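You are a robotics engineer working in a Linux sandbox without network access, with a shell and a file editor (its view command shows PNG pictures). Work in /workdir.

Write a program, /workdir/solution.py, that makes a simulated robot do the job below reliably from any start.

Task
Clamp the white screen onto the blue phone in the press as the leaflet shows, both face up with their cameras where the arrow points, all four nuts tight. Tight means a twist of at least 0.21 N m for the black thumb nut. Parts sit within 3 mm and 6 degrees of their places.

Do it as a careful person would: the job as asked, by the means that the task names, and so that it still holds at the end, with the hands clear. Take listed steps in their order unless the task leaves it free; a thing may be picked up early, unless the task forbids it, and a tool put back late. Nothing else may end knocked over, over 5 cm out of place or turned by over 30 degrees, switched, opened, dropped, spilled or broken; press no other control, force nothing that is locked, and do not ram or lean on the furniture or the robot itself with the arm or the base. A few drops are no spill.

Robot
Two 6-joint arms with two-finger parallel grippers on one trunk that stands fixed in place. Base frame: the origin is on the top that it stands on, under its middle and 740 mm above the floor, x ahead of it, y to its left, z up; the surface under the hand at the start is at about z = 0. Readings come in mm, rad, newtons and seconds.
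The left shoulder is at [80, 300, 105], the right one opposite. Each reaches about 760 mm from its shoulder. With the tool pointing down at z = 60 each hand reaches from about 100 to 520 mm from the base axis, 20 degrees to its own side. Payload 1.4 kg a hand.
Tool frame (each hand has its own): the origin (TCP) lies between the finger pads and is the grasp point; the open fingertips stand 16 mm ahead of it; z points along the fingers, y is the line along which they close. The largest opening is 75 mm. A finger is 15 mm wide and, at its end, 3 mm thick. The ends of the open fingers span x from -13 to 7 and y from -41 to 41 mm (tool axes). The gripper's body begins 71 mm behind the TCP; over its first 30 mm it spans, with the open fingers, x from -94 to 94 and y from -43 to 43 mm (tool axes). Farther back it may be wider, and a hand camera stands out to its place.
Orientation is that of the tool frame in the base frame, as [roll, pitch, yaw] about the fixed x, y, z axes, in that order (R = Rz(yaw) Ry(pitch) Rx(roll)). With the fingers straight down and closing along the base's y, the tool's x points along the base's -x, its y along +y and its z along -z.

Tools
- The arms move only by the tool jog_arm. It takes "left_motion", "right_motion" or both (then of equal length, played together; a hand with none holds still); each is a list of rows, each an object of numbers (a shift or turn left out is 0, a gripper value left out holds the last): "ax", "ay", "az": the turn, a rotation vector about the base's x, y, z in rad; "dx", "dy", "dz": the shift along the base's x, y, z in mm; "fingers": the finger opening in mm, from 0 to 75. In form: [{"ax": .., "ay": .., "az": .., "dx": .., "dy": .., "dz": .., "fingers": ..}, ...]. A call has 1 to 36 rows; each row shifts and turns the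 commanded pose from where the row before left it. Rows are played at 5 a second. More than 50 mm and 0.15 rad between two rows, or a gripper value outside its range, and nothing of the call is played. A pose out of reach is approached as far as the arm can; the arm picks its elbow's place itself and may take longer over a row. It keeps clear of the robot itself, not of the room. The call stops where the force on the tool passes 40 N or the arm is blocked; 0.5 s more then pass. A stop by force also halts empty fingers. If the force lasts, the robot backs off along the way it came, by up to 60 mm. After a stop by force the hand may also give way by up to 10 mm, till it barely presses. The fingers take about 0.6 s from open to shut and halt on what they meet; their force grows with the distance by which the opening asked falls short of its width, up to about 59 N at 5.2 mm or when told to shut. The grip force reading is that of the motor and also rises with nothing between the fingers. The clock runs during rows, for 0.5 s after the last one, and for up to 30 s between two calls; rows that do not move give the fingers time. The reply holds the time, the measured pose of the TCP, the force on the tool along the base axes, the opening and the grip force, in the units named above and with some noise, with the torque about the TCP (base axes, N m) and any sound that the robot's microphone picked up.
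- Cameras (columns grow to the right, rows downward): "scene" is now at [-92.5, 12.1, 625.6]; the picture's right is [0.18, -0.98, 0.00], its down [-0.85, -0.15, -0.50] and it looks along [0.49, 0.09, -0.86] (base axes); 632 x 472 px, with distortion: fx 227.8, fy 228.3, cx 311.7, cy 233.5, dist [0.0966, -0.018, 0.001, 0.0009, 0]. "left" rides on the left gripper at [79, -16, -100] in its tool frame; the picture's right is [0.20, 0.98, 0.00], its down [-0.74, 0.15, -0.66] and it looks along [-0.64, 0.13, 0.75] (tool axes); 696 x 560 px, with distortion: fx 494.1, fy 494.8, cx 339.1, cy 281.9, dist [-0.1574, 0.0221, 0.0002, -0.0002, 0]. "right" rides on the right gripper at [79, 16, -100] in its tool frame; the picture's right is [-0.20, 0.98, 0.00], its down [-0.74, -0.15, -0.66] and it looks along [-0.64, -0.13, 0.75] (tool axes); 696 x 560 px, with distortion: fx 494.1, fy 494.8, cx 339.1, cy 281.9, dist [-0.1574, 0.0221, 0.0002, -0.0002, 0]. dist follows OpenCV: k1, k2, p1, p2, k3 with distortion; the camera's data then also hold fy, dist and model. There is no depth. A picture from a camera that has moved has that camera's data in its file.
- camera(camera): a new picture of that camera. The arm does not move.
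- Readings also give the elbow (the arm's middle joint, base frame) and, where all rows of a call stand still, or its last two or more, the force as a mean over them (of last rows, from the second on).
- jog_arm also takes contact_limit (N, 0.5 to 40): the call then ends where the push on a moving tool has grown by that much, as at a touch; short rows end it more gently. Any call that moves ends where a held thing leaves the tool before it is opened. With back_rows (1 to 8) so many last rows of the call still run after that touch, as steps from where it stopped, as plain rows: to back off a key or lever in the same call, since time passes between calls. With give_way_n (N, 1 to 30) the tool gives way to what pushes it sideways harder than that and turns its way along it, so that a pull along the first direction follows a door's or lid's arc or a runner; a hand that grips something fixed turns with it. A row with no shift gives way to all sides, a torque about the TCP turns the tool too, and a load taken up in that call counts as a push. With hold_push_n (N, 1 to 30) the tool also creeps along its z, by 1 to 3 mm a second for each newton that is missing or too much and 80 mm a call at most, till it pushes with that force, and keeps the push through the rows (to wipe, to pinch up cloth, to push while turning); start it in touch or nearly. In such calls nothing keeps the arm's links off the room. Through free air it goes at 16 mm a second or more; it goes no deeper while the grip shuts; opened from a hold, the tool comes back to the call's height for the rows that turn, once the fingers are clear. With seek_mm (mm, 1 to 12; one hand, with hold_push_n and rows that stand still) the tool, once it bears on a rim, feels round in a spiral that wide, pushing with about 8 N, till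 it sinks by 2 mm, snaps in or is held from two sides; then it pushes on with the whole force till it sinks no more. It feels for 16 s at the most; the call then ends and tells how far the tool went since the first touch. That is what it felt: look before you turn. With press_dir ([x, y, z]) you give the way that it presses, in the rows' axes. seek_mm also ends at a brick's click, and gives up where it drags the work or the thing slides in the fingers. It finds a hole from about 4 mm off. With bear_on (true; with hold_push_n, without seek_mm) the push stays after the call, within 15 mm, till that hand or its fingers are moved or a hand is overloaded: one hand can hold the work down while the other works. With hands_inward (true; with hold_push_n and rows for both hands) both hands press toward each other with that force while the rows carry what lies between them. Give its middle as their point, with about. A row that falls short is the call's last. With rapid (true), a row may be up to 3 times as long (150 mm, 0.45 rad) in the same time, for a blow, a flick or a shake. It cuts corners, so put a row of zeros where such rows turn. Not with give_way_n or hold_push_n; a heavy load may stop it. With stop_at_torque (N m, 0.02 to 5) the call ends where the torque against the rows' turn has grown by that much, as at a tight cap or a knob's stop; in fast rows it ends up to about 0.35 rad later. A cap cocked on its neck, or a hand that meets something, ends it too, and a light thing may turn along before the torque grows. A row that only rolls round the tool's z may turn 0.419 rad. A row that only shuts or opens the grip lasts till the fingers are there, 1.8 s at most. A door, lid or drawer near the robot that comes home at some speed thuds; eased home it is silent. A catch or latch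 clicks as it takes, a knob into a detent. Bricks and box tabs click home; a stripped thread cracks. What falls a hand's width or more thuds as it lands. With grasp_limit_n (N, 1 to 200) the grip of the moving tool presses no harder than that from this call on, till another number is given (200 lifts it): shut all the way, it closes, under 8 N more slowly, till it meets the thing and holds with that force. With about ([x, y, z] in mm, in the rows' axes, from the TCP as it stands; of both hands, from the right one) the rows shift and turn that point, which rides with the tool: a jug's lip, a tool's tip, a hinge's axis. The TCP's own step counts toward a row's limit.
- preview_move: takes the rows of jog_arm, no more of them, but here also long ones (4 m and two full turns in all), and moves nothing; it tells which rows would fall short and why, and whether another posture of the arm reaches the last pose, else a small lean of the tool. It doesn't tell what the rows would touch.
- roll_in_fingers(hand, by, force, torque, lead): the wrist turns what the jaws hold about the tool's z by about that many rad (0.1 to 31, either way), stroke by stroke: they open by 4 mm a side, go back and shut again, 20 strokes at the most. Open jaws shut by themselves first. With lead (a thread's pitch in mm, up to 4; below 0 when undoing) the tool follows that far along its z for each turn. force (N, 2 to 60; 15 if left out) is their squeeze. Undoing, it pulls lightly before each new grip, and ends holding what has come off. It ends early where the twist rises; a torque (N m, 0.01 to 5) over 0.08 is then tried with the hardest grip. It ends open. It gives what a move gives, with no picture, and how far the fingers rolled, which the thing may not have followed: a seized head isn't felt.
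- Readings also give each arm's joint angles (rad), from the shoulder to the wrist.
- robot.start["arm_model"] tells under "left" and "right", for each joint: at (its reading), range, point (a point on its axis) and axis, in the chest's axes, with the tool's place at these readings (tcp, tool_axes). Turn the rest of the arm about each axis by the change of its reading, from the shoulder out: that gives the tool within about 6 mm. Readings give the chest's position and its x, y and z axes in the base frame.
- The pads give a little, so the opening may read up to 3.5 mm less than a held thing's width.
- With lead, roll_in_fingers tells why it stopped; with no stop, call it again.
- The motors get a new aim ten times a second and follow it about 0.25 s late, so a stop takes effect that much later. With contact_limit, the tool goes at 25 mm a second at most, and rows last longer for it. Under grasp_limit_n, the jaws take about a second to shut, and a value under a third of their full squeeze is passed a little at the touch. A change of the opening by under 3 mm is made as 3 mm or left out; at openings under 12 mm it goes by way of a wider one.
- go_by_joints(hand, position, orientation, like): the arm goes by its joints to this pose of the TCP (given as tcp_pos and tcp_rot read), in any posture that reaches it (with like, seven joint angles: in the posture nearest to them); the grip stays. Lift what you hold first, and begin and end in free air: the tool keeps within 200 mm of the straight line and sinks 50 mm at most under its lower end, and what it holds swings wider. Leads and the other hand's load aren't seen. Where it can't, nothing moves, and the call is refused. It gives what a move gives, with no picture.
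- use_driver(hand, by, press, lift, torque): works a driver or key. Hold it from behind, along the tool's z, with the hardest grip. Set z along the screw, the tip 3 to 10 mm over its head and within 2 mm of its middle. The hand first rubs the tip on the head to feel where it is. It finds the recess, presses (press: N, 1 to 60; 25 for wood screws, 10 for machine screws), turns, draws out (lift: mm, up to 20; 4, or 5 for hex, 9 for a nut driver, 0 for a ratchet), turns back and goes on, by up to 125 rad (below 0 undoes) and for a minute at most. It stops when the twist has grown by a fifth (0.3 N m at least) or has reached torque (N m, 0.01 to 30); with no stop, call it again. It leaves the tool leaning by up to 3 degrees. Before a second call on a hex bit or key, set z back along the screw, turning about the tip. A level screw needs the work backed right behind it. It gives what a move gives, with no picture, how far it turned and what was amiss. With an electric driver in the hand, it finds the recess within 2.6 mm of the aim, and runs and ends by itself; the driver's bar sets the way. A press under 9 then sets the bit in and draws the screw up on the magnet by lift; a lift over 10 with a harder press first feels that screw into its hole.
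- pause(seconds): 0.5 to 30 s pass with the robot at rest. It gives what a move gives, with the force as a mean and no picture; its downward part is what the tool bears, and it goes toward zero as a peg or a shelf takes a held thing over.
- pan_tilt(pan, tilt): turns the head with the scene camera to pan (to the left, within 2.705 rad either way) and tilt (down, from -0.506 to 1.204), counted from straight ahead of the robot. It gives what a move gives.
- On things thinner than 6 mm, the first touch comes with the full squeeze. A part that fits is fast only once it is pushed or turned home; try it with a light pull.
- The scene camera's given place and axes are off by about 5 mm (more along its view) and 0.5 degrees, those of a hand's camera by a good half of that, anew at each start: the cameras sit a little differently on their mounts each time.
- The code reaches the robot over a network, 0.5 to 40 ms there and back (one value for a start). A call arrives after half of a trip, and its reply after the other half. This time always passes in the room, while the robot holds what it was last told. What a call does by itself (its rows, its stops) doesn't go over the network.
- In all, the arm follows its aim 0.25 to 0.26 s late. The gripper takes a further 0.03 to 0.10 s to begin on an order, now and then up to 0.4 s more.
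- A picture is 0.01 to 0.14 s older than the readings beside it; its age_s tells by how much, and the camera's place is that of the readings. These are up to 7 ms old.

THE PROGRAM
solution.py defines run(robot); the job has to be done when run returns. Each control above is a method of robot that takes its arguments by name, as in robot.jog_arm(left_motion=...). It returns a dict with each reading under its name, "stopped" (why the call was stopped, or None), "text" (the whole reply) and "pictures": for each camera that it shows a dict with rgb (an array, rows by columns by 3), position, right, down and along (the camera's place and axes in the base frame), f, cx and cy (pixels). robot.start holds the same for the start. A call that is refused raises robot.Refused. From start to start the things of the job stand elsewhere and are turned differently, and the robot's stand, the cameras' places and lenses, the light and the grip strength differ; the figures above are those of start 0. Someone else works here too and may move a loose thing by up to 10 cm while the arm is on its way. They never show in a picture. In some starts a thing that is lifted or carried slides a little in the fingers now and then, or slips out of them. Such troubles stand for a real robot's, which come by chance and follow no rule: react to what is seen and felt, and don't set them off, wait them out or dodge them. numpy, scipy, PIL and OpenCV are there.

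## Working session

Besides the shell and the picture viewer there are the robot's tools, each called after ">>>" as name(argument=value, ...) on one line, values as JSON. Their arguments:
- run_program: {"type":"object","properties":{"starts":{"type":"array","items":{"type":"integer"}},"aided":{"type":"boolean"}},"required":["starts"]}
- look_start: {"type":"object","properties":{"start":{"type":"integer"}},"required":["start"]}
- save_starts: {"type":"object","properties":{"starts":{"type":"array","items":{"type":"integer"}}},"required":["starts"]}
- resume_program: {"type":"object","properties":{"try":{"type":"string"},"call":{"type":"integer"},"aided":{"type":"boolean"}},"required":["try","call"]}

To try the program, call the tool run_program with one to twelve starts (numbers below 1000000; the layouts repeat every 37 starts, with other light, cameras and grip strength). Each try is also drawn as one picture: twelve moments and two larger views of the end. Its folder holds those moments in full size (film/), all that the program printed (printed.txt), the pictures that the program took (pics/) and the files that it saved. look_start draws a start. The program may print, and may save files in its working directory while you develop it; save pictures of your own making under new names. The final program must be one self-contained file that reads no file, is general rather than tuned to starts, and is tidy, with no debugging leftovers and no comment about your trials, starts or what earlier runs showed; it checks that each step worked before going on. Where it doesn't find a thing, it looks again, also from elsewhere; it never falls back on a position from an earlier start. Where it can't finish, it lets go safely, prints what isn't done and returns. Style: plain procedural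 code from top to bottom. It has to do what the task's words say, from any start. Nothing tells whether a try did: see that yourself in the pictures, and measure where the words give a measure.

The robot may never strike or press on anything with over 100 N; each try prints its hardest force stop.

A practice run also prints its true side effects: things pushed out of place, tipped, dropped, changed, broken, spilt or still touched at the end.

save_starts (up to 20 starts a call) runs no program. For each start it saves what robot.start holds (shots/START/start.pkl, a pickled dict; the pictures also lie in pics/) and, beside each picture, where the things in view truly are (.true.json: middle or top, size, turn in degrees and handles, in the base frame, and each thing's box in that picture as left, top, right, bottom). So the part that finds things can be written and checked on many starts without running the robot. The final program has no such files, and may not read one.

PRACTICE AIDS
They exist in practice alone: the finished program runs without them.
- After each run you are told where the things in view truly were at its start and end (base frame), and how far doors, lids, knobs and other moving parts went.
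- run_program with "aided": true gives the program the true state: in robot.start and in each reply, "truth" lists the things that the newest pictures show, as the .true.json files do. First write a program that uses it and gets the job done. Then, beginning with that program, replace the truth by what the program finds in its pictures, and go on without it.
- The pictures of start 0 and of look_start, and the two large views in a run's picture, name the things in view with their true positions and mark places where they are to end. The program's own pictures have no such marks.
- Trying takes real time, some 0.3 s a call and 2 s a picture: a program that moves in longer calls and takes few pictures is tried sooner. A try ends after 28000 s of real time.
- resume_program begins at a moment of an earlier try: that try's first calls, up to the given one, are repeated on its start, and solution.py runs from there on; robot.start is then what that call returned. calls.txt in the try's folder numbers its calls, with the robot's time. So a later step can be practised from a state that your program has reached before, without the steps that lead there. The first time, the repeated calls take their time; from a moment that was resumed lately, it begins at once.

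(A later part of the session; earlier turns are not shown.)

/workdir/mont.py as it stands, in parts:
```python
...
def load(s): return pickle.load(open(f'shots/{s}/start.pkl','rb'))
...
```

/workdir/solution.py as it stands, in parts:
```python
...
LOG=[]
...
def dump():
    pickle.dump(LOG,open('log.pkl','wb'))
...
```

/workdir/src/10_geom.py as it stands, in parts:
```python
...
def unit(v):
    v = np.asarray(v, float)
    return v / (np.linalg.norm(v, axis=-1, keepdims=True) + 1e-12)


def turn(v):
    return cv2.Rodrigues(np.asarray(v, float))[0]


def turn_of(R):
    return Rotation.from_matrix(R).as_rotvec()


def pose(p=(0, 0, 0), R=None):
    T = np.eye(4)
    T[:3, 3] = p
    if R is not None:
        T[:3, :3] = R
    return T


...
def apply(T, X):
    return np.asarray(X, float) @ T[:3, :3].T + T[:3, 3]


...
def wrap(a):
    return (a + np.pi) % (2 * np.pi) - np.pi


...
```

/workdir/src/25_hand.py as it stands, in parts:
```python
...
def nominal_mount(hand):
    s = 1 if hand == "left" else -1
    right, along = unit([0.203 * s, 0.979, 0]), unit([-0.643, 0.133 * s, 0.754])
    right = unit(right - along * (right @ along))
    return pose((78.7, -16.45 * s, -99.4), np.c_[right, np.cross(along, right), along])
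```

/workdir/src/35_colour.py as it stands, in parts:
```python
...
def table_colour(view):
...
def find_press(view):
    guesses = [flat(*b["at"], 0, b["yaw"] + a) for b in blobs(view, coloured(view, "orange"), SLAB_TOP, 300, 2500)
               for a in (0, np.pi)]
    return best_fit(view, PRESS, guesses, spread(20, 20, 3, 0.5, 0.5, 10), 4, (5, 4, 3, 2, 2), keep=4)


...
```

```bash
cd /workdir; cat solution.py | sed -n 100,130p; cat calp.py sheet.py tr.py mont.py t5.py; python3 - <<'E'
import json
d=json.load(open('shots/0/pics/000_scene.true.json')) if __import__('os').path.exists('shots/0/pics/000_scene.true.json') else None
import glob; print(glob.glob('shots/0/*'), glob.glob('shots/0/pics/*'))
print(json.dumps(d,indent=0)[:3000])
E
```

```text
    if m<0.03: print(name,'margin',round(m,2),np.round(p)); return
    mv(h,p,R); snap(h,name)
def run(robot):
    init(robot); arm_init(robot.start)
    for h in ('left','right'):
        s=1 if h=='left' else -1
        mv(h,[200,s*470,100],Rz(s*0.9)@DOWN)
        for f in (75,60,45,30,19,10,0):
            jog(h,[{'fingers':f}]*3); snap(h,'fing')
        jog(h,[{'fingers':75}]*3)
        mv(h,[300,s*330,140],DOWN)
    mv('left',[250,80,130],Rz(-0.8)@DOWN)
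    look('right',(250,80,185),300,0.8,absyaw=1.2,name='grip',pix=(340,130))
    for y in (-2.3,-1.94,-1.2,-0.37,0.4,1.15):
        mv('left',[250,80,130],Rz(y)@DOWN); snap('right','grip')
    mv('left',[250,80,130],Rz(1.15)@DOWN,fingers=30);jog('left',[{'dx':0}]*2); snap('right','grip')
    mv('left',[250,80,130],Rz(-0.37)@DOWN,fingers=30); snap('right','grip')
    mv('left',[300,300,130],DOWN,fingers=75)
    mv('right',[300,-300,140],DOWN)
    for d,t,y in [(260,0.1,0),(260,0.1,0.8),(260,0.1,-0.8),(260,0.1,1.5),(200,0.5,0),(180,0.2,1.4)]:
        look('right',(476,-317,10),d,t,y,name='plate',pix=(340,150))
    mv('right',[300,-300,140],DOWN)
    for d,t,y in [(190,0.0,0),(190,0.0,-1.4),(190,0.1,1.4),(190,0.6,0),(180,0.6,-1.)]:
        look('left',(436,255,15),d,t,y,name='phone',pix=(340,130))
    for d,t,y in [(190,0.1,0),(190,0.1,-1.0),(190,0.1,0.5),(200,0.6,0)]:
        look('left',(440,94,12),d,t,y,name='screen',pix=(340,130))
    for d,t,y in [(190,0.0,0),(190,0.0,-1.1),(190,0.4,0.5)]:
        look('left',(320,432,5),d,t,y,name='pad',pix=(340,130))
    dump()
from cal import *
from lg import load,pic
import mont
P=dict(L=120.,W=60.,H=14.8,b=0.7,px=99.,py=35.5,pr=4.,pH=68.,pc=1.,pch=1.,nx=71.3,ny=37.3,nr=2.5,nH=26.5,nt=1.7,nc=2.,tip=40.4,tail=-40.,tw=6.,hx=18.6,hw=14.4,sx=25.3,sy=-52.2,st=-25.,sw=2.5,shx=11.,shw=6.,ex=140.,ew=12.,eH=3.)
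def arrow(tail,head,tip,w,hw,y): return np.array([[tail,-w],[head,-w],[head,-hw],[tip,0],[head,hw],[head,w],[tail,w]])+[0,y]
def builder(P):
    globals().update({'_'+k:v for k,v in P.items()})
    pcs=[loft([(rect(-_L,_L,-_W,_W),0),(rect(-_L,_L,-_W,_W),_H-_b),(rect(_b-_L,_L-_b,_b-_W,_W-_b),_H)],ANY,crease=0)]
    pcs+=[drawn(arrow(_tail,_hx,_tip,_tw,_hw,0),_H,ORANGE),drawn(arrow(_st,_shx,_sx,_sw,_shw,_sy),_H,ORANGE)]
    for a in (1,-1):
        pcs.append(block(rect(*sorted((a*_L,a*_ex)),-_ew,_ew),0,_eH,ANY,crease=0))
        for c in (1,-1):
            pcs.append(loft([(circle(_pr,a*_px,c*_py,24),_H),(circle(_pr,a*_px,c*_py,24),_pH-_pch),(circle(_pr-_pc,a*_px,c*_py,24),_pH)],ANY,crease=0,smooth=True))
            q=lambda r: rect(-r,r,-r,r)+[a*_nx,c*_ny]
            pcs.append(loft([(q(_nr),_H),(q(_nr),_nH-_nc),(q(_nt),_nH)],ANY,crease=0.5))
    return make_model(pcs,1.5)
if __name__=='__main__':
    L=load('008_start0')
    M={}
    for h in ('left','right'):
        ls=[l for l in L if l['name']=='fing' and l['cam']==h][:5]
        M[h]=mount_fit([rawview(pic(l)) for l in ls],h,[l['last'][h+'_finger_gap'] for l in ls])
    pickle.dump(M,open('mount0.pkl','wb'))
    keys,x=pickle.load(open('ba0.pkl','rb'))
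    obs=[];poses={};priors={}
    Tp=flat(x[16],x[17],0,x[18])
    for i,k in enumerate(keys):
        v=fileview('runs/006_start0/pics/'+k); dx=x[19+6*i:25+6*i]
        v['cam']=pose(v['cam'][:3,3]+dx[:3],turn(dx[3:])@v['cam'][:3,:3])
        v['free']=free_of_gripper(v,M[k.split('_')[1]],75.1)
        r=fit(v,builder(P),Tp,spread(5,5,5,2,2,2),(8,6,4))
        obs.append((v,k,()));poses[k]=r['T'];priors[k]=(r['T'],spread(50,50,50,20,20,20))
    P=calibrate(builder,P,list(P),obs,poses,priors,iters=8,reaches=[6,5,4,3,3,2,2,2],psig=dict(L=0.001))
    pickle.dump((P,obs,poses),open('calp.pkl','wb'))
    sheet([overlay(obs[i][0],[(builder(P),poses[obs[i][1]])],s=1.5,gamma=1)[250:] for i in (2,3,6,8)],'v/s.png',2)
import sys,cv2,numpy as np,glob
def sheet(files,out,cols=3,scale=1.0,rot=False):
    ims=[]
    for f in files:
        im=cv2.imread(f) if isinstance(f,str) else f
        if rot: im=im[::-1,::-1].copy()
        if scale!=1: im=cv2.resize(im,None,fx=scale,fy=scale,interpolation=cv2.INTER_AREA if scale<1 else cv2.INTER_CUBIC)
        if isinstance(f,str): cv2.putText(im,f.split('/')[-1][:-4],(5,18),0,0.6,(0,255,255),2)
        ims.append(im)
    H=max(i.shape[0] for i in ims);W=max(i.shape[1] for i in ims)
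    ims=[np.pad(i,((0,H-i.shape[0]),(0,W-i.shape[1]),(0,0))) for i in ims]
    while len(ims)%cols: ims.append(ims[0]*0)
    cv2.imwrite(out,np.vstack([np.hstack(ims[i:i+cols]) for i in range(0,len(ims),cols)]))
if __name__=='__main__':
    import argparse
    a=argparse.ArgumentParser();a.add_argument('files',nargs='+');a.add_argument('-o',default='v/s.png');a.add_argument('-c',type=int,default=3);a.add_argument('-s',type=float,default=1);a.add_argument('-r',action='store_true')
    a=a.parse_args(); sheet(a.files,a.o,a.c,a.s,a.r)
import json,sys,glob
def truth(s):
    out={}
    for c in ['scene','left','right']:
        for t in json.load(open(f'shots/{s}/pics/000_{c}.true.json'))['things']:
            out[(t['name'],tuple(t['centre']))]=t
    return list(out.values())
if __name__=='__main__':
  for s in range(20):
    T=truth(s)
    print(s,len(T))
    names=sorted(set(t['name'] for t in T))
    for n in names:
        print('   ',n,[(*[int(x) for x in t['centre']],int(t['yaw']))+((t['tilt'],) if t.get('tilt') else ()) for t in T if t['name']==n], [t['size'] for t in T if t['name']==n][0] if s<3 or n not in ('corner stop','rubber spring','black thumb nut') else '')
import pickle,cv2,numpy as np,sys
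def load(s): return pickle.load(open(f'shots/{s}/start.pkl','rb'))
if __name__=='__main__':
  for g in range(5):
    ims=[]
    for s in range(g*4,g*4+4):
        d=load(s); p=d['pictures']['scene']; im=p['rgb'][:,:,::-1].copy()
        print(s,im.shape,p['position'],p['f'],p['dist'],d['head pan, tilt'],d['pictures']['left']['f'],d['pictures']['left']['rgb'].shape,d['left_tcp_pos'],d['right_tcp_pos'],d['arm_model']['left']['point'][1])
        im=cv2.resize(im,(948,708),interpolation=cv2.INTER_CUBIC)
        cv2.putText(im,str(s),(10,30),0,1,(0,255,255),2)
        ims.append(im)
    cv2.imwrite(f'v/m{g}.png',np.vstack([np.hstack(ims[:2]),np.hstack(ims[2:])]))
from dv import *
import mont
out={}
for s in range(39):
    d=mont.load(s); v=balanced(rawview(d['pictures']['scene'])); t=time.time()
    r=find_press(v); out[s]=r['T']
    print(s,r['T'][:3,3],'yaw %.1f match %.2f len %d t %.2f'%(np.degrees(yaw_of(r['T'])),r['match'],r['length'],time.time()-t))
pickle.dump(out,open('press.pkl','wb'))
['shots/0/start.pkl', 'shots/0/pics'] ['shots/0/pics/000_scene.png', 'shots/0/pics/000_left.json', 'shots/0/pics/000_left.png', 'shots/0/pics/000_scene.json', 'shots/0/pics/000_scene.true.json', 'shots/0/pics/000_right.true.json', 'shots/0/pics/000_right.png', 'shots/0/pics/000_left.true.json', 'shots/0/pics/000_right.json']
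{
"time_s": 0.0,
"things": [
{
"name": "corner stop",
"centre": [
557.0,
252.0,
7.0
],
"size": [
29.0,
29.0,
14.0
],
"yaw": 171.0,
"tilt": 0,
"foot_top_z": [
0.0,
14.0
],
"box": [
276,
156,
284,
166
]
},
{
"name": "corner stop",
"centre": [
176.0,
160.0,
7.0
],
"size": [
29.0,
29.0,
14.0
],
"yaw": 20.0,
"tilt": 0,
"foot_top_z": [
0.0,
14.0
],
"box": [
274,
248,
285,
259
]
},
{
"name": "corner stop",
"centre": [
358.0,
262.0,
7.0
],
"size": [
29.0,
29.0,
14.0
],
"yaw": -137.0,
"tilt": 0,
"foot_top_z": [
0.0,
14.0
],
"box": [
259,
196,
269,
206
]
},
{
"name": "corner stop",
"centre": [
170.0,
-25.0,
7.0
],
"size": [
29.0,
29.0,
14.0
],
"yaw": -74.0,
"tilt": 0,
"foot_top_z": [
0.0,
14.0
],
"box": [
335,
259,
347,
271
]
},
{
"name": "blue phone body",
"centre": [
436.0,
255.0,
15.0
],
"size": [
126.0,
59.0,
8.0
],
"yaw": -89.0,
"tilt": 0,
"foot_top_z": [
11.0,
19.0
],
"box": [
252,
174,
291,
192
]
},
{
"name": "white screen",
"centre": [
440.0,
94.0,
12.0
],
"size": [
126.0,
59.0,
2.0
],
"yaw": -95.0,
"tilt": 0,
"foot_top_z": [
11.0,
13.0
],
"box": [
297,
179,
335,
199
]
},
{
"name": "yellow foam pad",
"centre": [
320.0,
432.0,
5.0
],
"size": [
124.0,
57.0,
10.0
],
"yaw": -42.0,
"tilt": 0,
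"foot_top_z": [
0.0,
10.0
],
"box": [
210,
188,
232,
211
]
},
{
"name": "red press plate",
"centre": [
476.0,
-317.0,
17.0
],
"size": [
224.0,
96.0,
34.0
],
"yaw": -5.0,
"tilt": 0,
"foot_top_z": [
0.0,
34.0
],
"box": [
421,
170,
456,
229
]
},
{
"name": "rubber spring",
"centre": [
173.0,
68.0,
6.0
],
"size": [
19.0,
19.0,
12.0
],
"yaw": 103.0,
"tilt": 0,
"foot_top_z": [
0.0,
12.0
],
"box": [
306,
255,
313,
263
]
},
{
"name": "rubber spring",
"centre": [
227.0,
-330.0,
6.0
],
"size": [
19.0,
19.0,
12.0
],
"yaw": -16.0,
"tilt": 0,
"foot_top_z": [
0.0,
12.0
],
"box": [
447,
262,
457,
270
]
},
{
"name": "rubber spring",
"centre": [
318.0,
-381.0,
6.0
],
"size": [
19.0,
19.0,
12.0
],
"yaw": 92.0,
"tilt": 0,
"foot_top_z": [
0.0,
12.0
],
"box": [
463,
238,
472,
245
]
},
{
"name": "rubber spring",
"centre": [
189.0,
-194.0,
6.0
],
"size": [
19.0,
19.0,
12.0
],
"yaw": 2.0,
"tilt": 0,
"foot_top_z": [
0.0,
12.0
],
"box": [
397,
266,
406,
274
]
},
{
"name": "black thumb nut",
"centre": [
258.0,
-209.0,
7.0
],
"size": [
30.0,
30.0,
13.0
],
"yaw": -111.0,
"tilt": 0,
"foot_top_z": [
0.0,
13.0
],
"box": [
400,
243,
412,
254
]
},
{
"name": "black thumb nut",
"centre": [
249.0,
-8.0,
7.0
],
"size": [
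30.0,
30.0,
13.0
],
"yaw": 90.0,
"tilt": 0,
"foot_top_z": [
0.0,
13.0
],
"box": [
334,
236,
343,
246
]
},
{
"name": "black thumb nut",
"centre": [
235.0,
-109.0,
7.0
],
"size": [
30.0,
30.0,
13.0
],
"yaw": -70.0,
"tilt": 0,
"foot_top_z": [
0.0,
13.0
],
"box": [
366,
245,
377,
256
]
},
{
"name": "black thumb nut",
"centre": [
249.0,
-274.0,
7.0
],
"size": [
30.0,
30.0,
13.0
],
"yaw": 168.0,
"tilt": 0,
"foot_top_z": [
0.0,
13.0
],
"box": [
423,
250,
436,
261
]
}
]
}
```

View /workdir/start0/pics/000_scene.png

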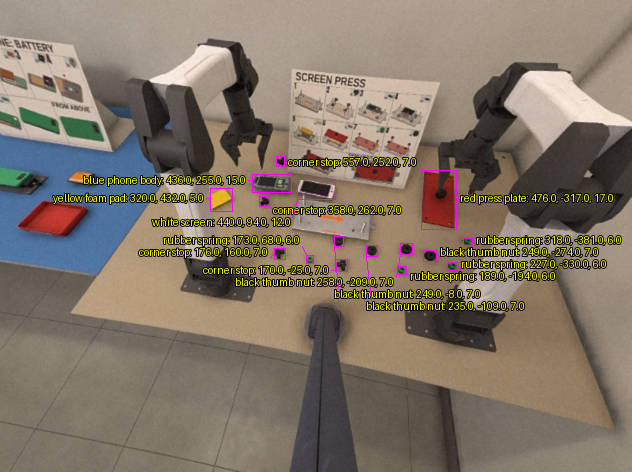

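```bash
cd /workdir; python3 - <<'E'
import mont,numpy as np
np.set_printoptions(precision=3,suppress=True,linewidth=200)
for s in (0,8):
  d=mont.load(s)
  print(d.keys())
  for h in ('left','right'):
    m=d['arm_model'][h]
    print(h)
    for k,v in m.items(): print(k,np.array(v).tolist())
print(d['text'])
E
sed -n 1,200p runs/008_start0/calls.txt | head -20; ls runs/008_start0
```

```text
dict_keys(['stopped', 'text', 'clock', 'left_tcp_pos', 'left_tcp_rot', 'left_wrist_force', 'left_wrist_torque', 'left_finger_gap', 'left_grip_force', 'left_joint angles', 'left_elbow', 'right_tcp_pos', 'right_tcp_rot', 'right_wrist_force', 'right_wrist_torque', 'right_finger_gap', 'right_grip_force', 'right_joint angles', 'right_elbow', 'chest position', 'chest axes', 'head pan, tilt', 'pictures', 'arm_model'])
left
at [0.00489, 0.43476, 0.0, 1.26589, 1.43745, 1.56416, 0.00838]
range [[-2.58309, 3.01942], [-1.53589, 2.05949], [0.0, 0.0], [0.03491, 3.05433], [-1.53589, 1.53589], [0.03491, 3.10669], [-2.05949, 2.05949]]
point [[60.0, 300.0, -40.9], [80.0, 299.9, 0.0], [80.0, 299.9, 0.0], [191.2, 299.3, 239.5], [441.9, 298.1, 267.3], [481.6, 297.9, 193.4], [442.3, 297.9, 158.0]]
axis [[0.0, 0.0, -1.0], [0.0049, 1.0, 0.0], [0.0, 0.0, 0.0], [0.0049, 1.0, 0.0], [0.0049, 1.0, 0.0], [1.0, -0.0049, 0.0035], [-0.0035, 0.0067, 1.0]]
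slides [False, False, False, False, False, False, False]
tcp [398.7, 296.9, 26.8]
tool_axes [[-1.0, -0.0035, -0.0034], [-0.0035, 1.0, -0.0067], [0.0035, -0.0067, -1.0]]
right
at [0.00332, 0.43354, 0.0, 1.27112, 1.43484, 1.56539, 0.0096]
range [[-2.58309, 3.01942], [-1.53589, 2.05949], [0.0, 0.0], [0.03491, 3.05433], [-1.53589, 1.53589], [0.03491, 3.10669], [-2.05949, 2.05949]]
point [[60.0, -300.0, -40.9], [80.0, -299.9, 0.0], [80.0, -299.9, 0.0], [190.9, -299.5, 239.6], [441.7, -298.7, 266.4], [481.4, -298.6, 192.4], [441.9, -298.5, 157.1]]
axis [[0.0, 0.0, 1.0], [-0.0034, 1.0, 0.0], [0.0, 0.0, 0.0], [-0.0034, 1.0, 0.0], [-0.0034, 1.0, 0.0], [-1.0, -0.0034, -0.002], [0.002, 0.0054, -1.0]]
slides [False, False, False, False, False, False, False]
tcp [398.2, -297.5, 26.0]
tool_axes [[-1.0, 0.0063, -0.002], [0.0063, 1.0, 0.0054], [0.002, 0.0054, -1.0]]
dict_keys(['stopped', 'text', 'clock', 'left_tcp_pos', 'left_tcp_rot', 'left_wrist_force', 'left_wrist_torque', 'left_finger_gap', 'left_grip_force', 'left_joint angles', 'left_elbow', 'right_tcp_pos', 'right_tcp_rot', 'right_wrist_force', 'right_wrist_torque', 'right_finger_gap', 'right_grip_force', 'right_joint angles', 'right_elbow', 'chest position', 'chest axes', 'head pan, tilt', 'pictures', 'arm_model'])
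left
at [0.00367, 0.43249, 0.0, 1.28194, 1.42506, 1.56626, 0.00873]
range [[-2.58309, 3.01942], [-1.53589, 2.05949], [0.0, 0.0], [0.03491, 3.05433], [-1.53589, 1.53589], [0.03491, 3.10669], [-2.05949, 2.05949]]
point [[60.0, 300.0, -40.9], [80.0, 299.9, 0.0], [80.0, 299.9, 0.0], [190.7, 299.5, 239.7], [441.7, 298.6, 264.0], [481.4, 298.5, 190.1], [441.9, 298.4, 154.7]]
axis [[0.0, 0.0, -1.0], [0.0036, 1.0, 0.0], [0.0, 0.0, 0.0], [0.0036, 1.0, 0.0], [0.0036, 1.0, 0.0], [1.0, -0.0036, 0.0021], [-0.0021, 0.0046, 1.0]]
slides [False, False, False, False, False, False, False]
tcp [398.2, 297.6, 23.6]
tool_axes [[-1.0, -0.0051, -0.0021], [-0.0051, 1.0, -0.0046], [0.0021, -0.0046, -1.0]]
right
at [-0.97546, 0.03299, 0.0, 1.76872, 1.34129, 1.5783, -0.97407]
range [[-2.58309, 3.01942], [-1.53589, 2.05949], [0.0, 0.0], [0.03491, 3.05433], [-1.53589, 1.53589], [0.03491, 3.10669], [-2.05949, 2.05949]]
point [[60.0, -300.0, -40.9], [71.2, -316.5, 0.0], [71.2, -316.5, 0.0], [76.1, -323.8, 263.9], [217.6, -532.6, 266.2], [239.6, -565.2, 192.1], [217.2, -532.6, 156.9]]
axis [[0.0, 0.0, 1.0], [0.828, 0.5608, 0.0], [0.0, 0.0, 0.0], [0.828, 0.5608, 0.0], [0.828, 0.5608, 0.0], [-0.5608, 0.828, 0.0016], [-0.0071, -0.0029, -1.0]]
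slides [False, False, False, False, False, False, False]
tcp [172.3, -532.9, 26.2]
tool_axes [[-1.0, 0.0014, 0.0071], [0.0014, 1.0, -0.003], [-0.0071, -0.0029, -1.0]]
clock: 0.0
left_tcp_pos: [398.0, 297.7, 128.7]
left_tcp_rot: [-3.136, 0.002, -3.137]
left_wrist_force: [-0.2, -0.3, -0.9]
left_wrist_torque: [0.0, -0.01, 0.02]
left_finger_gap: 75.0
left_grip_force: 0.1
left_joint angles: [0.003, 0.433, 0.0, 1.283, 1.424, 1.566, 0.009]
left_elbow: [191.0, 299.1, 345.0]
right_tcp_pos: [172.3, -533.0, 131.4]
right_tcp_rot: [-3.138, -0.007, 3.14]
right_wrist_force: [0.5, -0.5, -0.4]
right_wrist_torque: [0.01, 0.01, -0.03]
right_finger_gap: 75.0
right_grip_force: 0.1
right_joint angles: [-0.976, 0.033, 0.0, 1.768, 1.342, 1.578, -0.974]
right_elbow: [76.0, -324.1, 368.9]
chest position: [0.0, -0.1, 105.0]
chest axes: [[1.0, 0.0, 0.0], [0.0, 1.0, 0.0], [0.0, 0.0, 1.0]]
head pan, tilt: [-0.162, 1.026]
1 2.2 s jog_arm
2 3.3 s jog_arm
3 3.4 s camera
4 4.7 s jog_arm
5 4.7 s camera
6 5.9 s jog_arm
7 5.9 s camera
8 7.3 s jog_arm
9 7.3 s camera
10 8.5 s jog_arm
11 8.5 s camera
12 9.9 s jog_arm
13 9.9 s camera
14 11.3 s jog_arm
15 11.3 s camera
16 13.3 s jog_arm
17 15.4 s jog_arm
18 17.5 s jog_arm
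19 18.7 s jog_arm
20 18.7 s camera
calls.txt
film
film.png
log.pkl
pics
printed.txt
solution.py
```

```bash
cd /workdir; cat > src/15_arm.py <<'E'

# ---------------------------------------------------------------- the arms

HANDS = ("left", "right")
JOINTS = [0, 1, 3, 4, 5, 6]
DOWN = np.diag([-1.0, 1.0, -1.0])


def arm_of(start, hand):
    """The arm's joints, and the measures of its upper arm, forearm and wrist."""
    model = start["arm_model"][hand]
    at, axis = np.array(model["at"])[JOINTS], unit(np.array(model["axis"])[JOINTS])
    point = np.array(model["point"])[JOINTS] + np.round(start["chest position"])
    tool = pose(model["tcp"] + np.round(start["chest position"]),
                Rotation.from_matrix(np.array(model["tool_axes"]).T).as_matrix())
    wrist = point[5] + axis[5] * ((point[4] - point[5]) @ axis[5])
    links = np.diff([*point[1:4], wrist], axis=0)
    out = np.cross(axis[1], UP)
    return dict(at=at, axis=axis, point=point, tool=tool, limits=np.array(model["range"])[JOINTS], side=-axis[0, 2],
                wrist=apply(inv(tool), wrist), shoulder=(point[1] - point[0]) @ out, lengths=np.linalg.norm(links, axis=1),
                bend=wrap(np.arctan2(links @ out, links @ UP) - np.cumsum(at[1:4])))


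def link_poses(arm, q):
    """How each link has moved from where the model has it."""
    T, poses = np.eye(4), []
    for axis, point, angle in zip(arm["axis"], arm["point"], q - arm["at"]):
        R = turn(axis * angle)
        T = T @ pose(point - R @ point, R)
        poses.append(T)
    return poses


def tool_at(arm, q):
    return link_poses(arm, q)[5] @ arm["tool"]


def joints_for(arm, T):
    """For tool poses: the joint angles, their margin to the limits, and the shoulder, elbow and wrist points."""
    R = T[..., :3, :3]
    wrist = T[..., :3, 3] + R @ arm["wrist"]
    out = unit((wrist - arm["point"][0]) * (1, 1, 0))
    across, along = np.cross(UP, out), R[..., 2]
    sideways = (along * across).sum(-1)
    last = unit(along - across * sideways[..., None])
    shoulder = arm["point"][0] * (1, 1, 0) + out * arm["shoulder"] + UP * arm["point"][1, 2]
    a, b, c = arm["lengths"]
    span = wrist - c * last - shoulder
    d = np.linalg.norm(span, axis=-1)
    lean = np.arctan2((span * out).sum(-1), span[..., 2])
    upper = lean - np.arccos(np.clip((a * a + d * d - b * b) / (2 * a * d), -1, 1))
    fore = lean + np.arccos(np.clip((b * b + d * d - a * a) / (2 * b * d), -1, 1))
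    hand = np.arctan2((last * out).sum(-1), last[..., 2]) % (2 * np.pi)
    sums = np.stack([upper, fore, hand], -1) - arm["bend"]
    pivot = np.cross(last, across)
    roll = np.arctan2((R[..., 1] * pivot).sum(-1), -(R[..., 0] * pivot).sum(-1))
    q = np.stack([-arm["side"] * np.arctan2(out[..., 1], out[..., 0]), *np.moveaxis(np.diff(sums, prepend=0), -1, 0),
                  np.arccos(-arm["side"] * sideways), -arm["side"] * roll], -1)
    margin = np.minimum(q - arm["limits"][:, 0], arm["limits"][:, 1] - q).min(-1)
    elbow = shoulder + a * (out * np.sin(upper)[..., None] + UP * np.cos(upper)[..., None])
    return q, np.minimum(margin, (a + b - 15 - d) / 100), np.stack([shoulder, elbow, wrist - c * last, wrist], -2)


def aimed(yaw, lean=0.0, towards=0.0):
    """The tool pointing down with its camera side opposite yaw, leant so that its fingers point towards a heading."""
    return turn(lean * np.array([np.sin(towards), -np.cos(towards), 0])) @ turn([0, 0, yaw]) @ DOWN
E
cat > t6.py <<'E'
from dv import *
import mont
for s in (0,8):
  d=mont.load(s)
  for h in HANDS:
    a=arm_of(d,h); print({k:a[k] for k in ('wrist','shoulder','lengths','bend','side')})
    rng=np.random.default_rng(0)
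    for k in range(4):
        q=np.array([0,0.7,1.2,0.8,1.57,0])+rng.uniform(-.6,.6,6)
        T=tool_at(a,q); q2,m,P=joints_for(a,T); print(q,(q2-q)*1000,m)
E
python3 t6.py
```

```text
{'wrist': array([ -44.05,   -0.03, -166.31]), 'shoulder': np.float64(20.000249898421167), 'lengths': array([264.06, 252.24,  74.04]), 'bend': array([-0.  , -0.24, -0.  ]), 'side': np.float64(0.9999999999989999)}
[0.16 0.42 0.65 0.22 1.95 0.5 ] [-0.01 -0.06  0.03  0.27 -0.08  0.04] -0.042483864310489707
[ 0.13  0.98  1.25  1.32  1.95 -0.6 ] [-0.    0.07 -0.18  0.33 -0.01  0.02] 0.21347431944056594
[0.43 0.14 1.48 0.41 2.01 0.05] [-0.   -0.02 -0.08  0.33 -0.06  0.03] 0.8033301204321635
[-0.24  0.61  0.63  0.35  1.77  0.18] [-0.01  0.02 -0.12  0.34 -0.07  0.03] -0.0503726225625104
{'wrist': array([ -43.97,   -0.02, -166.24]), 'shoulder': np.float64(20.00022439901706), 'lengths': array([264.02, 252.23,  74.08]), 'bend': array([-0.  , -0.24,  0.  ]), 'side': np.float64(-0.9999999999989999)}
[0.16 0.42 0.65 0.22 1.95 0.5 ] [ 0.1   0.05  0.   -0.34  0.05  0.09] -0.04253580618977423
[ 0.13  0.98  1.25  1.32  1.95 -0.6 ] [ 0.1  -0.09  0.21 -0.4   0.    0.11] 0.21420353106657886
[0.43 0.14 1.48 0.41 2.01 0.05] [ 0.1   0.01  0.1  -0.39  0.04  0.1 ] 0.8034326563099148
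[-0.24  0.61  0.63  0.35  1.77  0.18] [ 0.1  -0.04  0.17 -0.41  0.05  0.1 ] -0.050260422934180725
{'wrist': array([ -43.98,   -0.03, -166.33]), 'shoulder': np.float64(20.00023039890692), 'lengths': array([264.03, 252.18,  73.98]), 'bend': array([ 0.  , -0.24,  0.  ]), 'side': np.float64(0.9999999999989999)}
[0.16 0.42 0.65 0.22 1.95 0.5 ] [ 0.08  0.12 -0.06 -0.5   0.1  -0.08] -0.0425956852313044
[ 0.13  0.98  1.25  1.32  1.95 -0.6 ] [ 0.06 -0.12  0.31 -0.57 -0.11  0.09] 0.2143731991666693
[0.43 0.14 1.48 0.41 2.01 0.05] [ 0.08  0.04  0.12 -0.56  0.08  0.03] 0.8033297251295448
[-0.24  0.61  0.63  0.35  1.77  0.18] [ 0.06 -0.04  0.21 -0.6   0.09 -0.03] -0.05026456255247979
{'wrist': array([ -43.97,   -0.03, -166.28]), 'shoulder': np.float64(19.942155948461565), 'lengths': array([264.05, 252.24,  74.04]), 'bend': array([ 0.  , -0.24,  0.  ]), 'side': np.float64(-0.9999999999989999)}
[0.16 0.42 0.65 0.22 1.95 0.5 ] [-0.05 -0.21  0.59 -1.05 -0.    0.02] -0.042259917679371026
[ 0.13  0.98  1.25  1.32  1.95 -0.6 ] [-0.05 -0.24  0.38 -0.87  0.05 -0.05] 0.21467586491051427
[0.43 0.14 1.48 0.41 2.01 0.05] [-0.06 -0.13  0.33 -0.91  0.01 -0.02] 0.8037391942617831
[-0.24  0.61  0.63  0.35  1.77  0.18] [-0.05 -0.28  0.72 -1.13  0.01  0.  ] -0.05001335212194078
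```

```bash
cd /workdir; cat > mk.sh <<'E'
#!/bin/bash
cat src/[0-9]*.py "$@" > solution.py; python3 -c "import ast;ast.parse(open('solution.py').read())" && wc -l solution.py
E
chmod +x mk.sh
cat > dev/h.py <<'E'

import pickle,time
np.set_printoptions(precision=2,suppress=True,linewidth=200)
X={}; LOG=[]
def xinit(robot):
    X['robot']=robot; X['last']=robot.start; X['arm']={h:arm_of(robot.start,h) for h in HANDS} if 'arm_model' in robot.start else None
    X['cmd']={h:xtool(h) for h in HANDS}
def xtool(h): return pose(X['last'][h+'_tcp_pos'],Rotation.from_euler('xyz',X['last'][h+'_tcp_rot']).as_matrix())
def xjog(h,rows,**k):
    r=X['robot'].jog_arm(**{h+'_motion':rows},**k); X['last']=r; return r
def xrows(A,B,step=40,astep=0.14,fingers=None,hold=1):
    d=np.r_[B[:3,3]-A[:3,3],turn_of(B[:3,:3]@A[:3,:3].T)]
    n=max(1,int(np.ceil(max(np.linalg.norm(d[:3])/step,np.linalg.norm(d[3:])/astep))))
    rows=[dict(zip(('dx','dy','dz','ax','ay','az'),[float(x) for x in d/n])) for i in range(n)]+[{'dx':0.} for i in range(hold)]
    if fingers is not None:
        for r in rows: r['fingers']=float(fingers)
    return rows
def xmv(h,T,fingers=None,step=40,**k):
    r=xjog(h,xrows(X['cmd'][h],T,step=step,fingers=fingers),**k); X['cmd'][h]=T
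    if 'out of reach' in r['text'] or r['stopped']:
        print('SHORT',T[:3,3],xtool(h)[:3,3],[l for l in r['text'].split('\n') if 'reach' in l],r['stopped']); X['cmd'][h]=xtool(h)
    return r
def xsnap(c,name=''):
    r=X['robot'].camera(camera=c)
    LOG.append(dict(name=name,cam=c,reply=r,cmd=dict(X['cmd']),last={k:v for k,v in X['last'].items() if k!='pictures'}))
    return r['pictures'][c]
def xdump(): pickle.dump(LOG,open('log.pkl','wb'))
def xview(p):
    R=np.array([p['right'],p['down'],p['along']]).T; U,_,V=np.linalg.svd(R); im=p['rgb']
    return dict(rgb=im,img=cv2.GaussianBlur(im.astype(np.float32),(0,0),0.7),f=p['f'],fy=p['fy'],cx=p['cx'],cy=p['cy'],dist=np.array(p['dist'],float),cam=pose(p['position'],U@V),free=np.ones(im.shape[:2],np.uint8))
def xpath_ok(h,A,B):
    d=np.r_[B[:3,3]-A[:3,3],turn_of(B[:3,:3]@A[:3,:3].T)]
    Ts=np.array([pose(A[:3,3]+t*d[:3],turn(t*d[3:])@A[:3,:3]) for t in np.linspace(0,1,20)])
    q,m,_=joints_for(X['arm'][h],Ts)
    return m[1:].min()>0.03 and np.abs(np.diff(q,axis=0)).max()<0.5
E
cat > dev/e1.py <<'E'
def run(robot):
    xinit(robot); rng=np.random.default_rng(1)
    v=xview(robot.start['pictures']['scene']); v['img']=(v['img']*(150/table_colour(v))).astype(np.float32)
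    P=find_press(v)['T']; print(P)
    park=lambda s: pose((170,s*500,130),aimed(s*0.9))
    for h,s in (('left',1),('right',-1)):
        xmv(h,park(s))
        for f in (45,20,75):
            xjog(h,[{'fingers':f}]*4); xsnap(h,'fing')
    for h,s in (('left',1),('right',-1)):
        a=X['arm'][h]; M=nominal_mount(h); xmv(h,pose((300,s*300,140),DOWN)); n=0
        for tries in range(20000):
            if n>=22: break
            tgt=apply(P,[rng.uniform(-40,40),0,14]); head=np.arctan2(tgt[1]-300*s,tgt[0]-60)
            R=aimed(head+rng.uniform(-1.9,1.9),rng.uniform(0,0.6),head+rng.uniform(-1.5,1.5))
            ray=unit([rng.uniform(-.1,.1),rng.uniform(-.3,-.1),1])
            T=pose(tgt-R@M[:3,:3]@ray*rng.uniform(220,340)-R@M[:3,3],R)
            body=apply(T,[(x,y,z) for x in (-94,110) for y in (-45,45) for z in (-70,-130)])
            if T[2,3]<100 or body[:,2].min()<100 or (apply(inv(P),body)[:,1]*np.sign(apply(inv(P),[0,0,0])[1])).min()<-170 or not xpath_ok(h,X['cmd'][h],T): continue
            xmv(h,T); xsnap(h,'p'); n+=1
            if n in (3,9):
                for d in ([10,0,0,0,0,0],[-10,0,0,0,0,0],[0,10,0,0,0,0],[0,-10,0,0,0,0],[0,0,0,0,0,.1],[0,0,0,0,0,-.1]):
                    xmv(h,pose(T[:3,3]+d[:3],turn(d[3:])@R)); xmv(h,T); xsnap(h,'b')
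        xmv(h,pose((250,s*280,150),aimed(0,0.2,0))); xmv(h,park(s))
    xdump()
E
./mk.sh dev/h.py dev/e1.py
```

```text
575 solution.py
```

>>> run_program(starts=[0,1,2,3])

```text
start 0: the program ran to its end; ended at 191 s after 180 calls; force stops 0; side effects: none; picture: runs/009_start0/film.png
truly, at the start (base frame, mm): corner stop middle [557.0, 252.0, 7.0], turned 171.0 degrees; corner stop middle [176.0, 160.0, 7.0], turned 20.0 degrees; corner stop middle [358.0, 262.0, 7.0], turned -137.0 degrees; corner stop middle [170.0, -25.0, 7.0], turned -74.0 degrees; blue phone body middle [436.0, 255.0, 15.0], turned -89.0 degrees; white screen middle [440.0, 94.0, 12.0], turned -95.0 degrees; yellow foam pad middle [320.0, 432.0, 5.0], turned -42.0 degrees; red press plate middle [476.0, -317.0, 17.0], turned -5.0 degrees; rubber spring middle [173.0, 68.0, 6.0], turned 103.0 degrees; rubber spring middle [227.0, -330.0, 6.0], turned -16.0 degrees; rubber spring middle [318.0, -381.0, 6.0], turned 92.0 degrees; rubber spring middle [189.0, -194.0, 6.0], turned 2.0 degrees; black thumb nut middle [258.0, -209.0, 7.0], turned -111.0 degrees; black thumb nut middle [249.0, -8.0, 7.0], turned 90.0 degrees; black thumb nut middle [235.0, -109.0, 7.0], turned -70.0 degrees; black thumb nut middle [249.0, -274.0, 7.0], turned 168.0 degrees
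truly, at the end (base frame, mm): corner stop middle [557.0, 252.0, 7.0], turned 171.0 degrees; corner stop middle [176.0, 160.0, 7.0], turned 20.0 degrees; corner stop middle [358.0, 262.0, 7.0], turned -137.0 degrees; corner stop middle [170.0, -25.0, 7.0], turned -74.0 degrees; blue phone body middle [436.0, 255.0, 15.0], turned -89.0 degrees; white screen middle [440.0, 94.0, 12.0], turned -95.0 degrees; yellow foam pad middle [320.0, 432.0, 5.0], turned -42.0 degrees; red press plate middle [476.0, -317.0, 17.0], turned -5.0 degrees; rubber spring middle [173.0, 68.0, 6.0], turned 103.0 degrees; rubber spring middle [227.0, -330.0, 6.0], turned -16.0 degrees; rubber spring middle [318.0, -381.0, 6.0], turned 92.0 degrees; rubber spring middle [189.0, -194.0, 6.0], turned 2.0 degrees; black thumb nut middle [258.0, -209.0, 7.0], turned -111.0 degrees; black thumb nut middle [249.0, -8.0, 7.0], turned 90.0 degrees; black thumb nut middle [235.0, -109.0, 7.0], turned -70.0 degrees; black thumb nut middle [249.0, -274.0, 7.0], turned 168.0 degrees
[[  0.     1.     0.   328.6 ]
 [ -1.     0.    -0.    22.72]
 [ -0.    -0.     1.    -1.22]
 [  0.     0.     0.     1.  ]]
SHORT [ 170. -500.  130.] [ 191.5 -479.2  132.2] [] stopped in row 9 (right hand): the arm was blocked; the commanded pose is now the measured one
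SHORT [ 170. -500.  130.] [ 175.2 -474.5  134.1] [] stopped in row 8 (right hand): the arm was blocked (forearm on something outside); the commanded pose is now the measured one

start 1: the program ran to its end; ended at 189 s after 180 calls; force stops 0; side effects: none; picture: runs/009_start1/film.png
truly, at the start (base frame, mm): corner stop middle [93.0, 3.0, 7.0], turned -15.0 degrees; corner stop middle [239.0, -117.0, 7.0], turned -85.0 degrees; corner stop middle [437.0, -138.0, 7.0], turned -38.0 degrees; corner stop middle [226.0, -51.0, 7.0], turned 140.0 degrees; blue phone body middle [384.0, 151.0, 9.0], turned -95.0 degrees; white screen middle [433.0, -20.0, 12.0], turned -84.0 degrees; yellow foam pad middle [219.0, 289.0, 5.0], turned -74.0 degrees; red press plate middle [433.0, -344.0, 17.0], turned 89.0 degrees; rubber spring middle [237.0, 13.0, 6.0], turned -166.0 degrees; rubber spring middle [261.0, -293.0, 6.0], turned 116.0 degrees; rubber spring middle [249.0, -372.0, 6.0], turned 37.0 degrees; rubber spring middle [224.0, -199.0, 6.0], turned 67.0 degrees; black thumb nut middle [83.0, -104.0, 7.0], turned 26.0 degrees; black thumb nut middle [328.0, -312.0, 7.0], turned 35.0 degrees; black thumb nut middle [326.0, -445.0, 7.0], turned -35.0 degrees; leaflet middle [608.0, -45.0, 133.0], turned -87.0 degrees
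truly, at the end (base frame, mm): corner stop middle [93.0, 3.0, 7.0], turned -15.0 degrees; corner stop middle [239.0, -117.0, 7.0], turned -85.0 degrees; corner stop middle [437.0, -138.0, 7.0], turned -38.0 degrees; corner stop middle [226.0, -51.0, 7.0], turned 140.0 degrees; blue phone body middle [384.0, 151.0, 9.0], turned -95.0 degrees; white screen middle [433.0, -20.0, 12.0], turned -84.0 degrees; yellow foam pad middle [219.0, 289.0, 5.0], turned -74.0 degrees; red press plate middle [433.0, -344.0, 17.0], turned 89.0 degrees; rubber spring middle [237.0, 13.0, 6.0], turned -166.0 degrees; rubber spring middle [261.0, -293.0, 6.0], turned 116.0 degrees; rubber spring middle [249.0, -372.0, 6.0], turned 37.0 degrees; rubber spring middle [224.0, -199.0, 6.0], turned 67.0 degrees; black thumb nut middle [192.0, -387.0, 7.0], turned 123.0 degrees; black thumb nut middle [83.0, -104.0, 7.0], turned 26.0 degrees; black thumb nut middle [328.0, -312.0, 7.0], turned 35.0 degrees; black thumb nut middle [326.0, -445.0, 7.0], turned -35.0 degrees
[[  0.01   1.     0.   325.95]
 [ -1.     0.01   0.   -80.45]
 [  0.    -0.     1.    -0.37]
 [  0.     0.     0.     1.  ]]

start 2: the program ran to its end; ended at 197 s after 180 calls; force stops 0; side effects: none; picture: runs/009_start2/film.png
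truly, at the start (base frame, mm): corner stop middle [204.0, 251.0, 7.0], turned 161.0 degrees; corner stop middle [296.0, 380.0, 7.0], turned -137.0 degrees; corner stop middle [172.0, 142.0, 7.0], turned 125.0 degrees; corner stop middle [403.0, 138.0, 7.0], turned 34.0 degrees; blue phone body middle [391.0, 270.0, 10.0], turned -105.0 degrees; white screen middle [445.0, 25.0, 10.0], turned -81.0 degrees; yellow foam pad middle [142.0, 422.0, 5.0], turned -47.0 degrees; red press plate middle [529.0, -369.0, 17.0], turned 134.0 degrees; rubber spring middle [345.0, -323.0, 6.0], turned 14.0 degrees; rubber spring middle [422.0, -180.0, 6.0], turned 2.0 degrees; rubber spring middle [193.0, -323.0, 6.0], turned -69.0 degrees; black thumb nut middle [171.0, 4.0, 7.0], turned 116.0 degrees; black thumb nut middle [259.0, -128.0, 7.0], turned 152.0 degrees; black thumb nut middle [91.0, -146.0, 7.0], turned 15.0 degrees; leaflet middle [619.0, 23.0, 133.0], turned -90.0 degrees
truly, at the end (base frame, mm): corner stop middle [204.0, 251.0, 7.0], turned 161.0 degrees; corner stop middle [296.0, 380.0, 7.0], turned -137.0 degrees; corner stop middle [172.0, 142.0, 7.0], turned 125.0 degrees; corner stop middle [403.0, 138.0, 7.0], turned 34.0 degrees; blue phone body middle [391.0, 270.0, 10.0], turned -105.0 degrees; white screen middle [445.0, 25.0, 10.0], turned -81.0 degrees; yellow foam pad middle [142.0, 422.0, 5.0], turned -47.0 degrees; red press plate middle [529.0, -369.0, 17.0], turned 134.0 degrees; rubber spring middle [345.0, -323.0, 6.0], turned 14.0 degrees; rubber spring middle [422.0, -180.0, 6.0], turned 2.0 degrees; rubber spring middle [193.0, -323.0, 6.0], turned -69.0 degrees; rubber spring middle [214.0, -459.0, 6.0], turned -168.0 degrees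; black thumb nut middle [171.0, 4.0, 7.0], turned 116.0 degrees; black thumb nut middle [259.0, -128.0, 7.0], turned 152.0 degrees; black thumb nut middle [178.0, -410.0, 7.0], turned 156.0 degrees; black thumb nut middle [91.0, -146.0, 7.0], turned 15.0 degrees
[[  0.02   1.     0.   329.5 ]
 [ -1.     0.02   0.    13.6 ]
 [  0.    -0.     1.    -0.89]
 [  0.     0.     0.     1.  ]]
SHORT [ 170. -500.  130.] [ 197.4 -471.   131.3] [] stopped in row 9 (right hand): the arm was blocked (forearm on something outside); the commanded pose is now the measured one
SHORT [ 170. -500.  130.] [ 180.6 -470.   135. ] [] stopped in row 8 (right hand): the arm was blocked (forearm on something outside); the commanded pose is now the measured one

start 3: the program ran to its end; ended at 194 s after 180 calls; force stops 0; side effects: none; picture: runs/009_start3/film.png
truly, at the start (base frame, mm): corner stop middle [221.0, -29.0, 7.0], turned 168.0 degrees; corner stop middle [151.0, -49.0, 7.0], turned 97.0 degrees; corner stop middle [467.0, -136.0, 7.0], turned -85.0 degrees; corner stop middle [174.0, 115.0, 7.0], turned -121.0 degrees; blue phone body middle [457.0, 204.0, 14.0], turned -99.0 degrees; white screen middle [428.0, 53.0, 11.0], turned -91.0 degrees; yellow foam pad middle [309.0, 389.0, 5.0], turned 44.0 degrees; red press plate middle [485.0, -373.0, 17.0], turned -95.0 degrees; rubber spring middle [280.0, -193.0, 6.0], turned 106.0 degrees; rubber spring middle [218.0, -184.0, 6.0], turned -19.0 degrees; rubber spring middle [262.0, -377.0, 6.0], turned 161.0 degrees; rubber spring middle [224.0, -254.0, 6.0], turned 50.0 degrees; black thumb nut middle [102.0, -107.0, 7.0], turned -101.0 degrees; black thumb nut middle [376.0, -206.0, 7.0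], turned -84.0 degrees; black thumb nut middle [212.0, -358.0, 7.0], turned 58.0 degrees; black thumb nut middle [167.0, -137.0, 7.0], turned 17.0 degrees
truly, at the end (base frame, mm): corner stop middle [221.0, -29.0, 7.0], turned 168.0 degrees; corner stop middle [151.0, -49.0, 7.0], turned 97.0 degrees; corner stop middle [467.0, -136.0, 7.0], turned -85.0 degrees; corner stop middle [174.0, 115.0, 7.0], turned -121.0 degrees; blue phone body middle [457.0, 204.0, 14.0], turned -99.0 degrees; white screen middle [428.0, 53.0, 11.0], turned -91.0 degrees; yellow foam pad middle [309.0, 389.0, 5.0], turned 44.0 degrees; red press plate middle [485.0, -373.0, 17.0], turned -95.0 degrees; rubber spring middle [280.0, -193.0, 6.0], turned 106.0 degrees; rubber spring middle [218.0, -184.0, 6.0], turned -19.0 degrees; rubber spring middle [262.0, -377.0, 6.0], turned 161.0 degrees; rubber spring middle [224.0, -254.0, 6.0], turned 50.0 degrees; black thumb nut middle [102.0, -107.0, 7.0], turned -101.0 degrees; black thumb nut middle [376.0, -206.0, 7.0], turned -84.0 degrees; black thumb nut middle [212.0, -358.0, 7.0], turned 58.0 degrees; black thumb nut middle [167.0, -137.0, 7.0], turned 17.0 degrees
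[[  0.01   1.     0.   326.63]
 [ -1.     0.01  -0.   -22.88]
 [ -0.    -0.     1.    -1.84]
 [  0.     0.     0.     1.  ]]
```

```bash
ls /workdir/runs
```

```text
002_start1
004_start0
005_start0
006_start0
007_start0
008_start0
009_start0
009_start1
009_start2
009_start3
```

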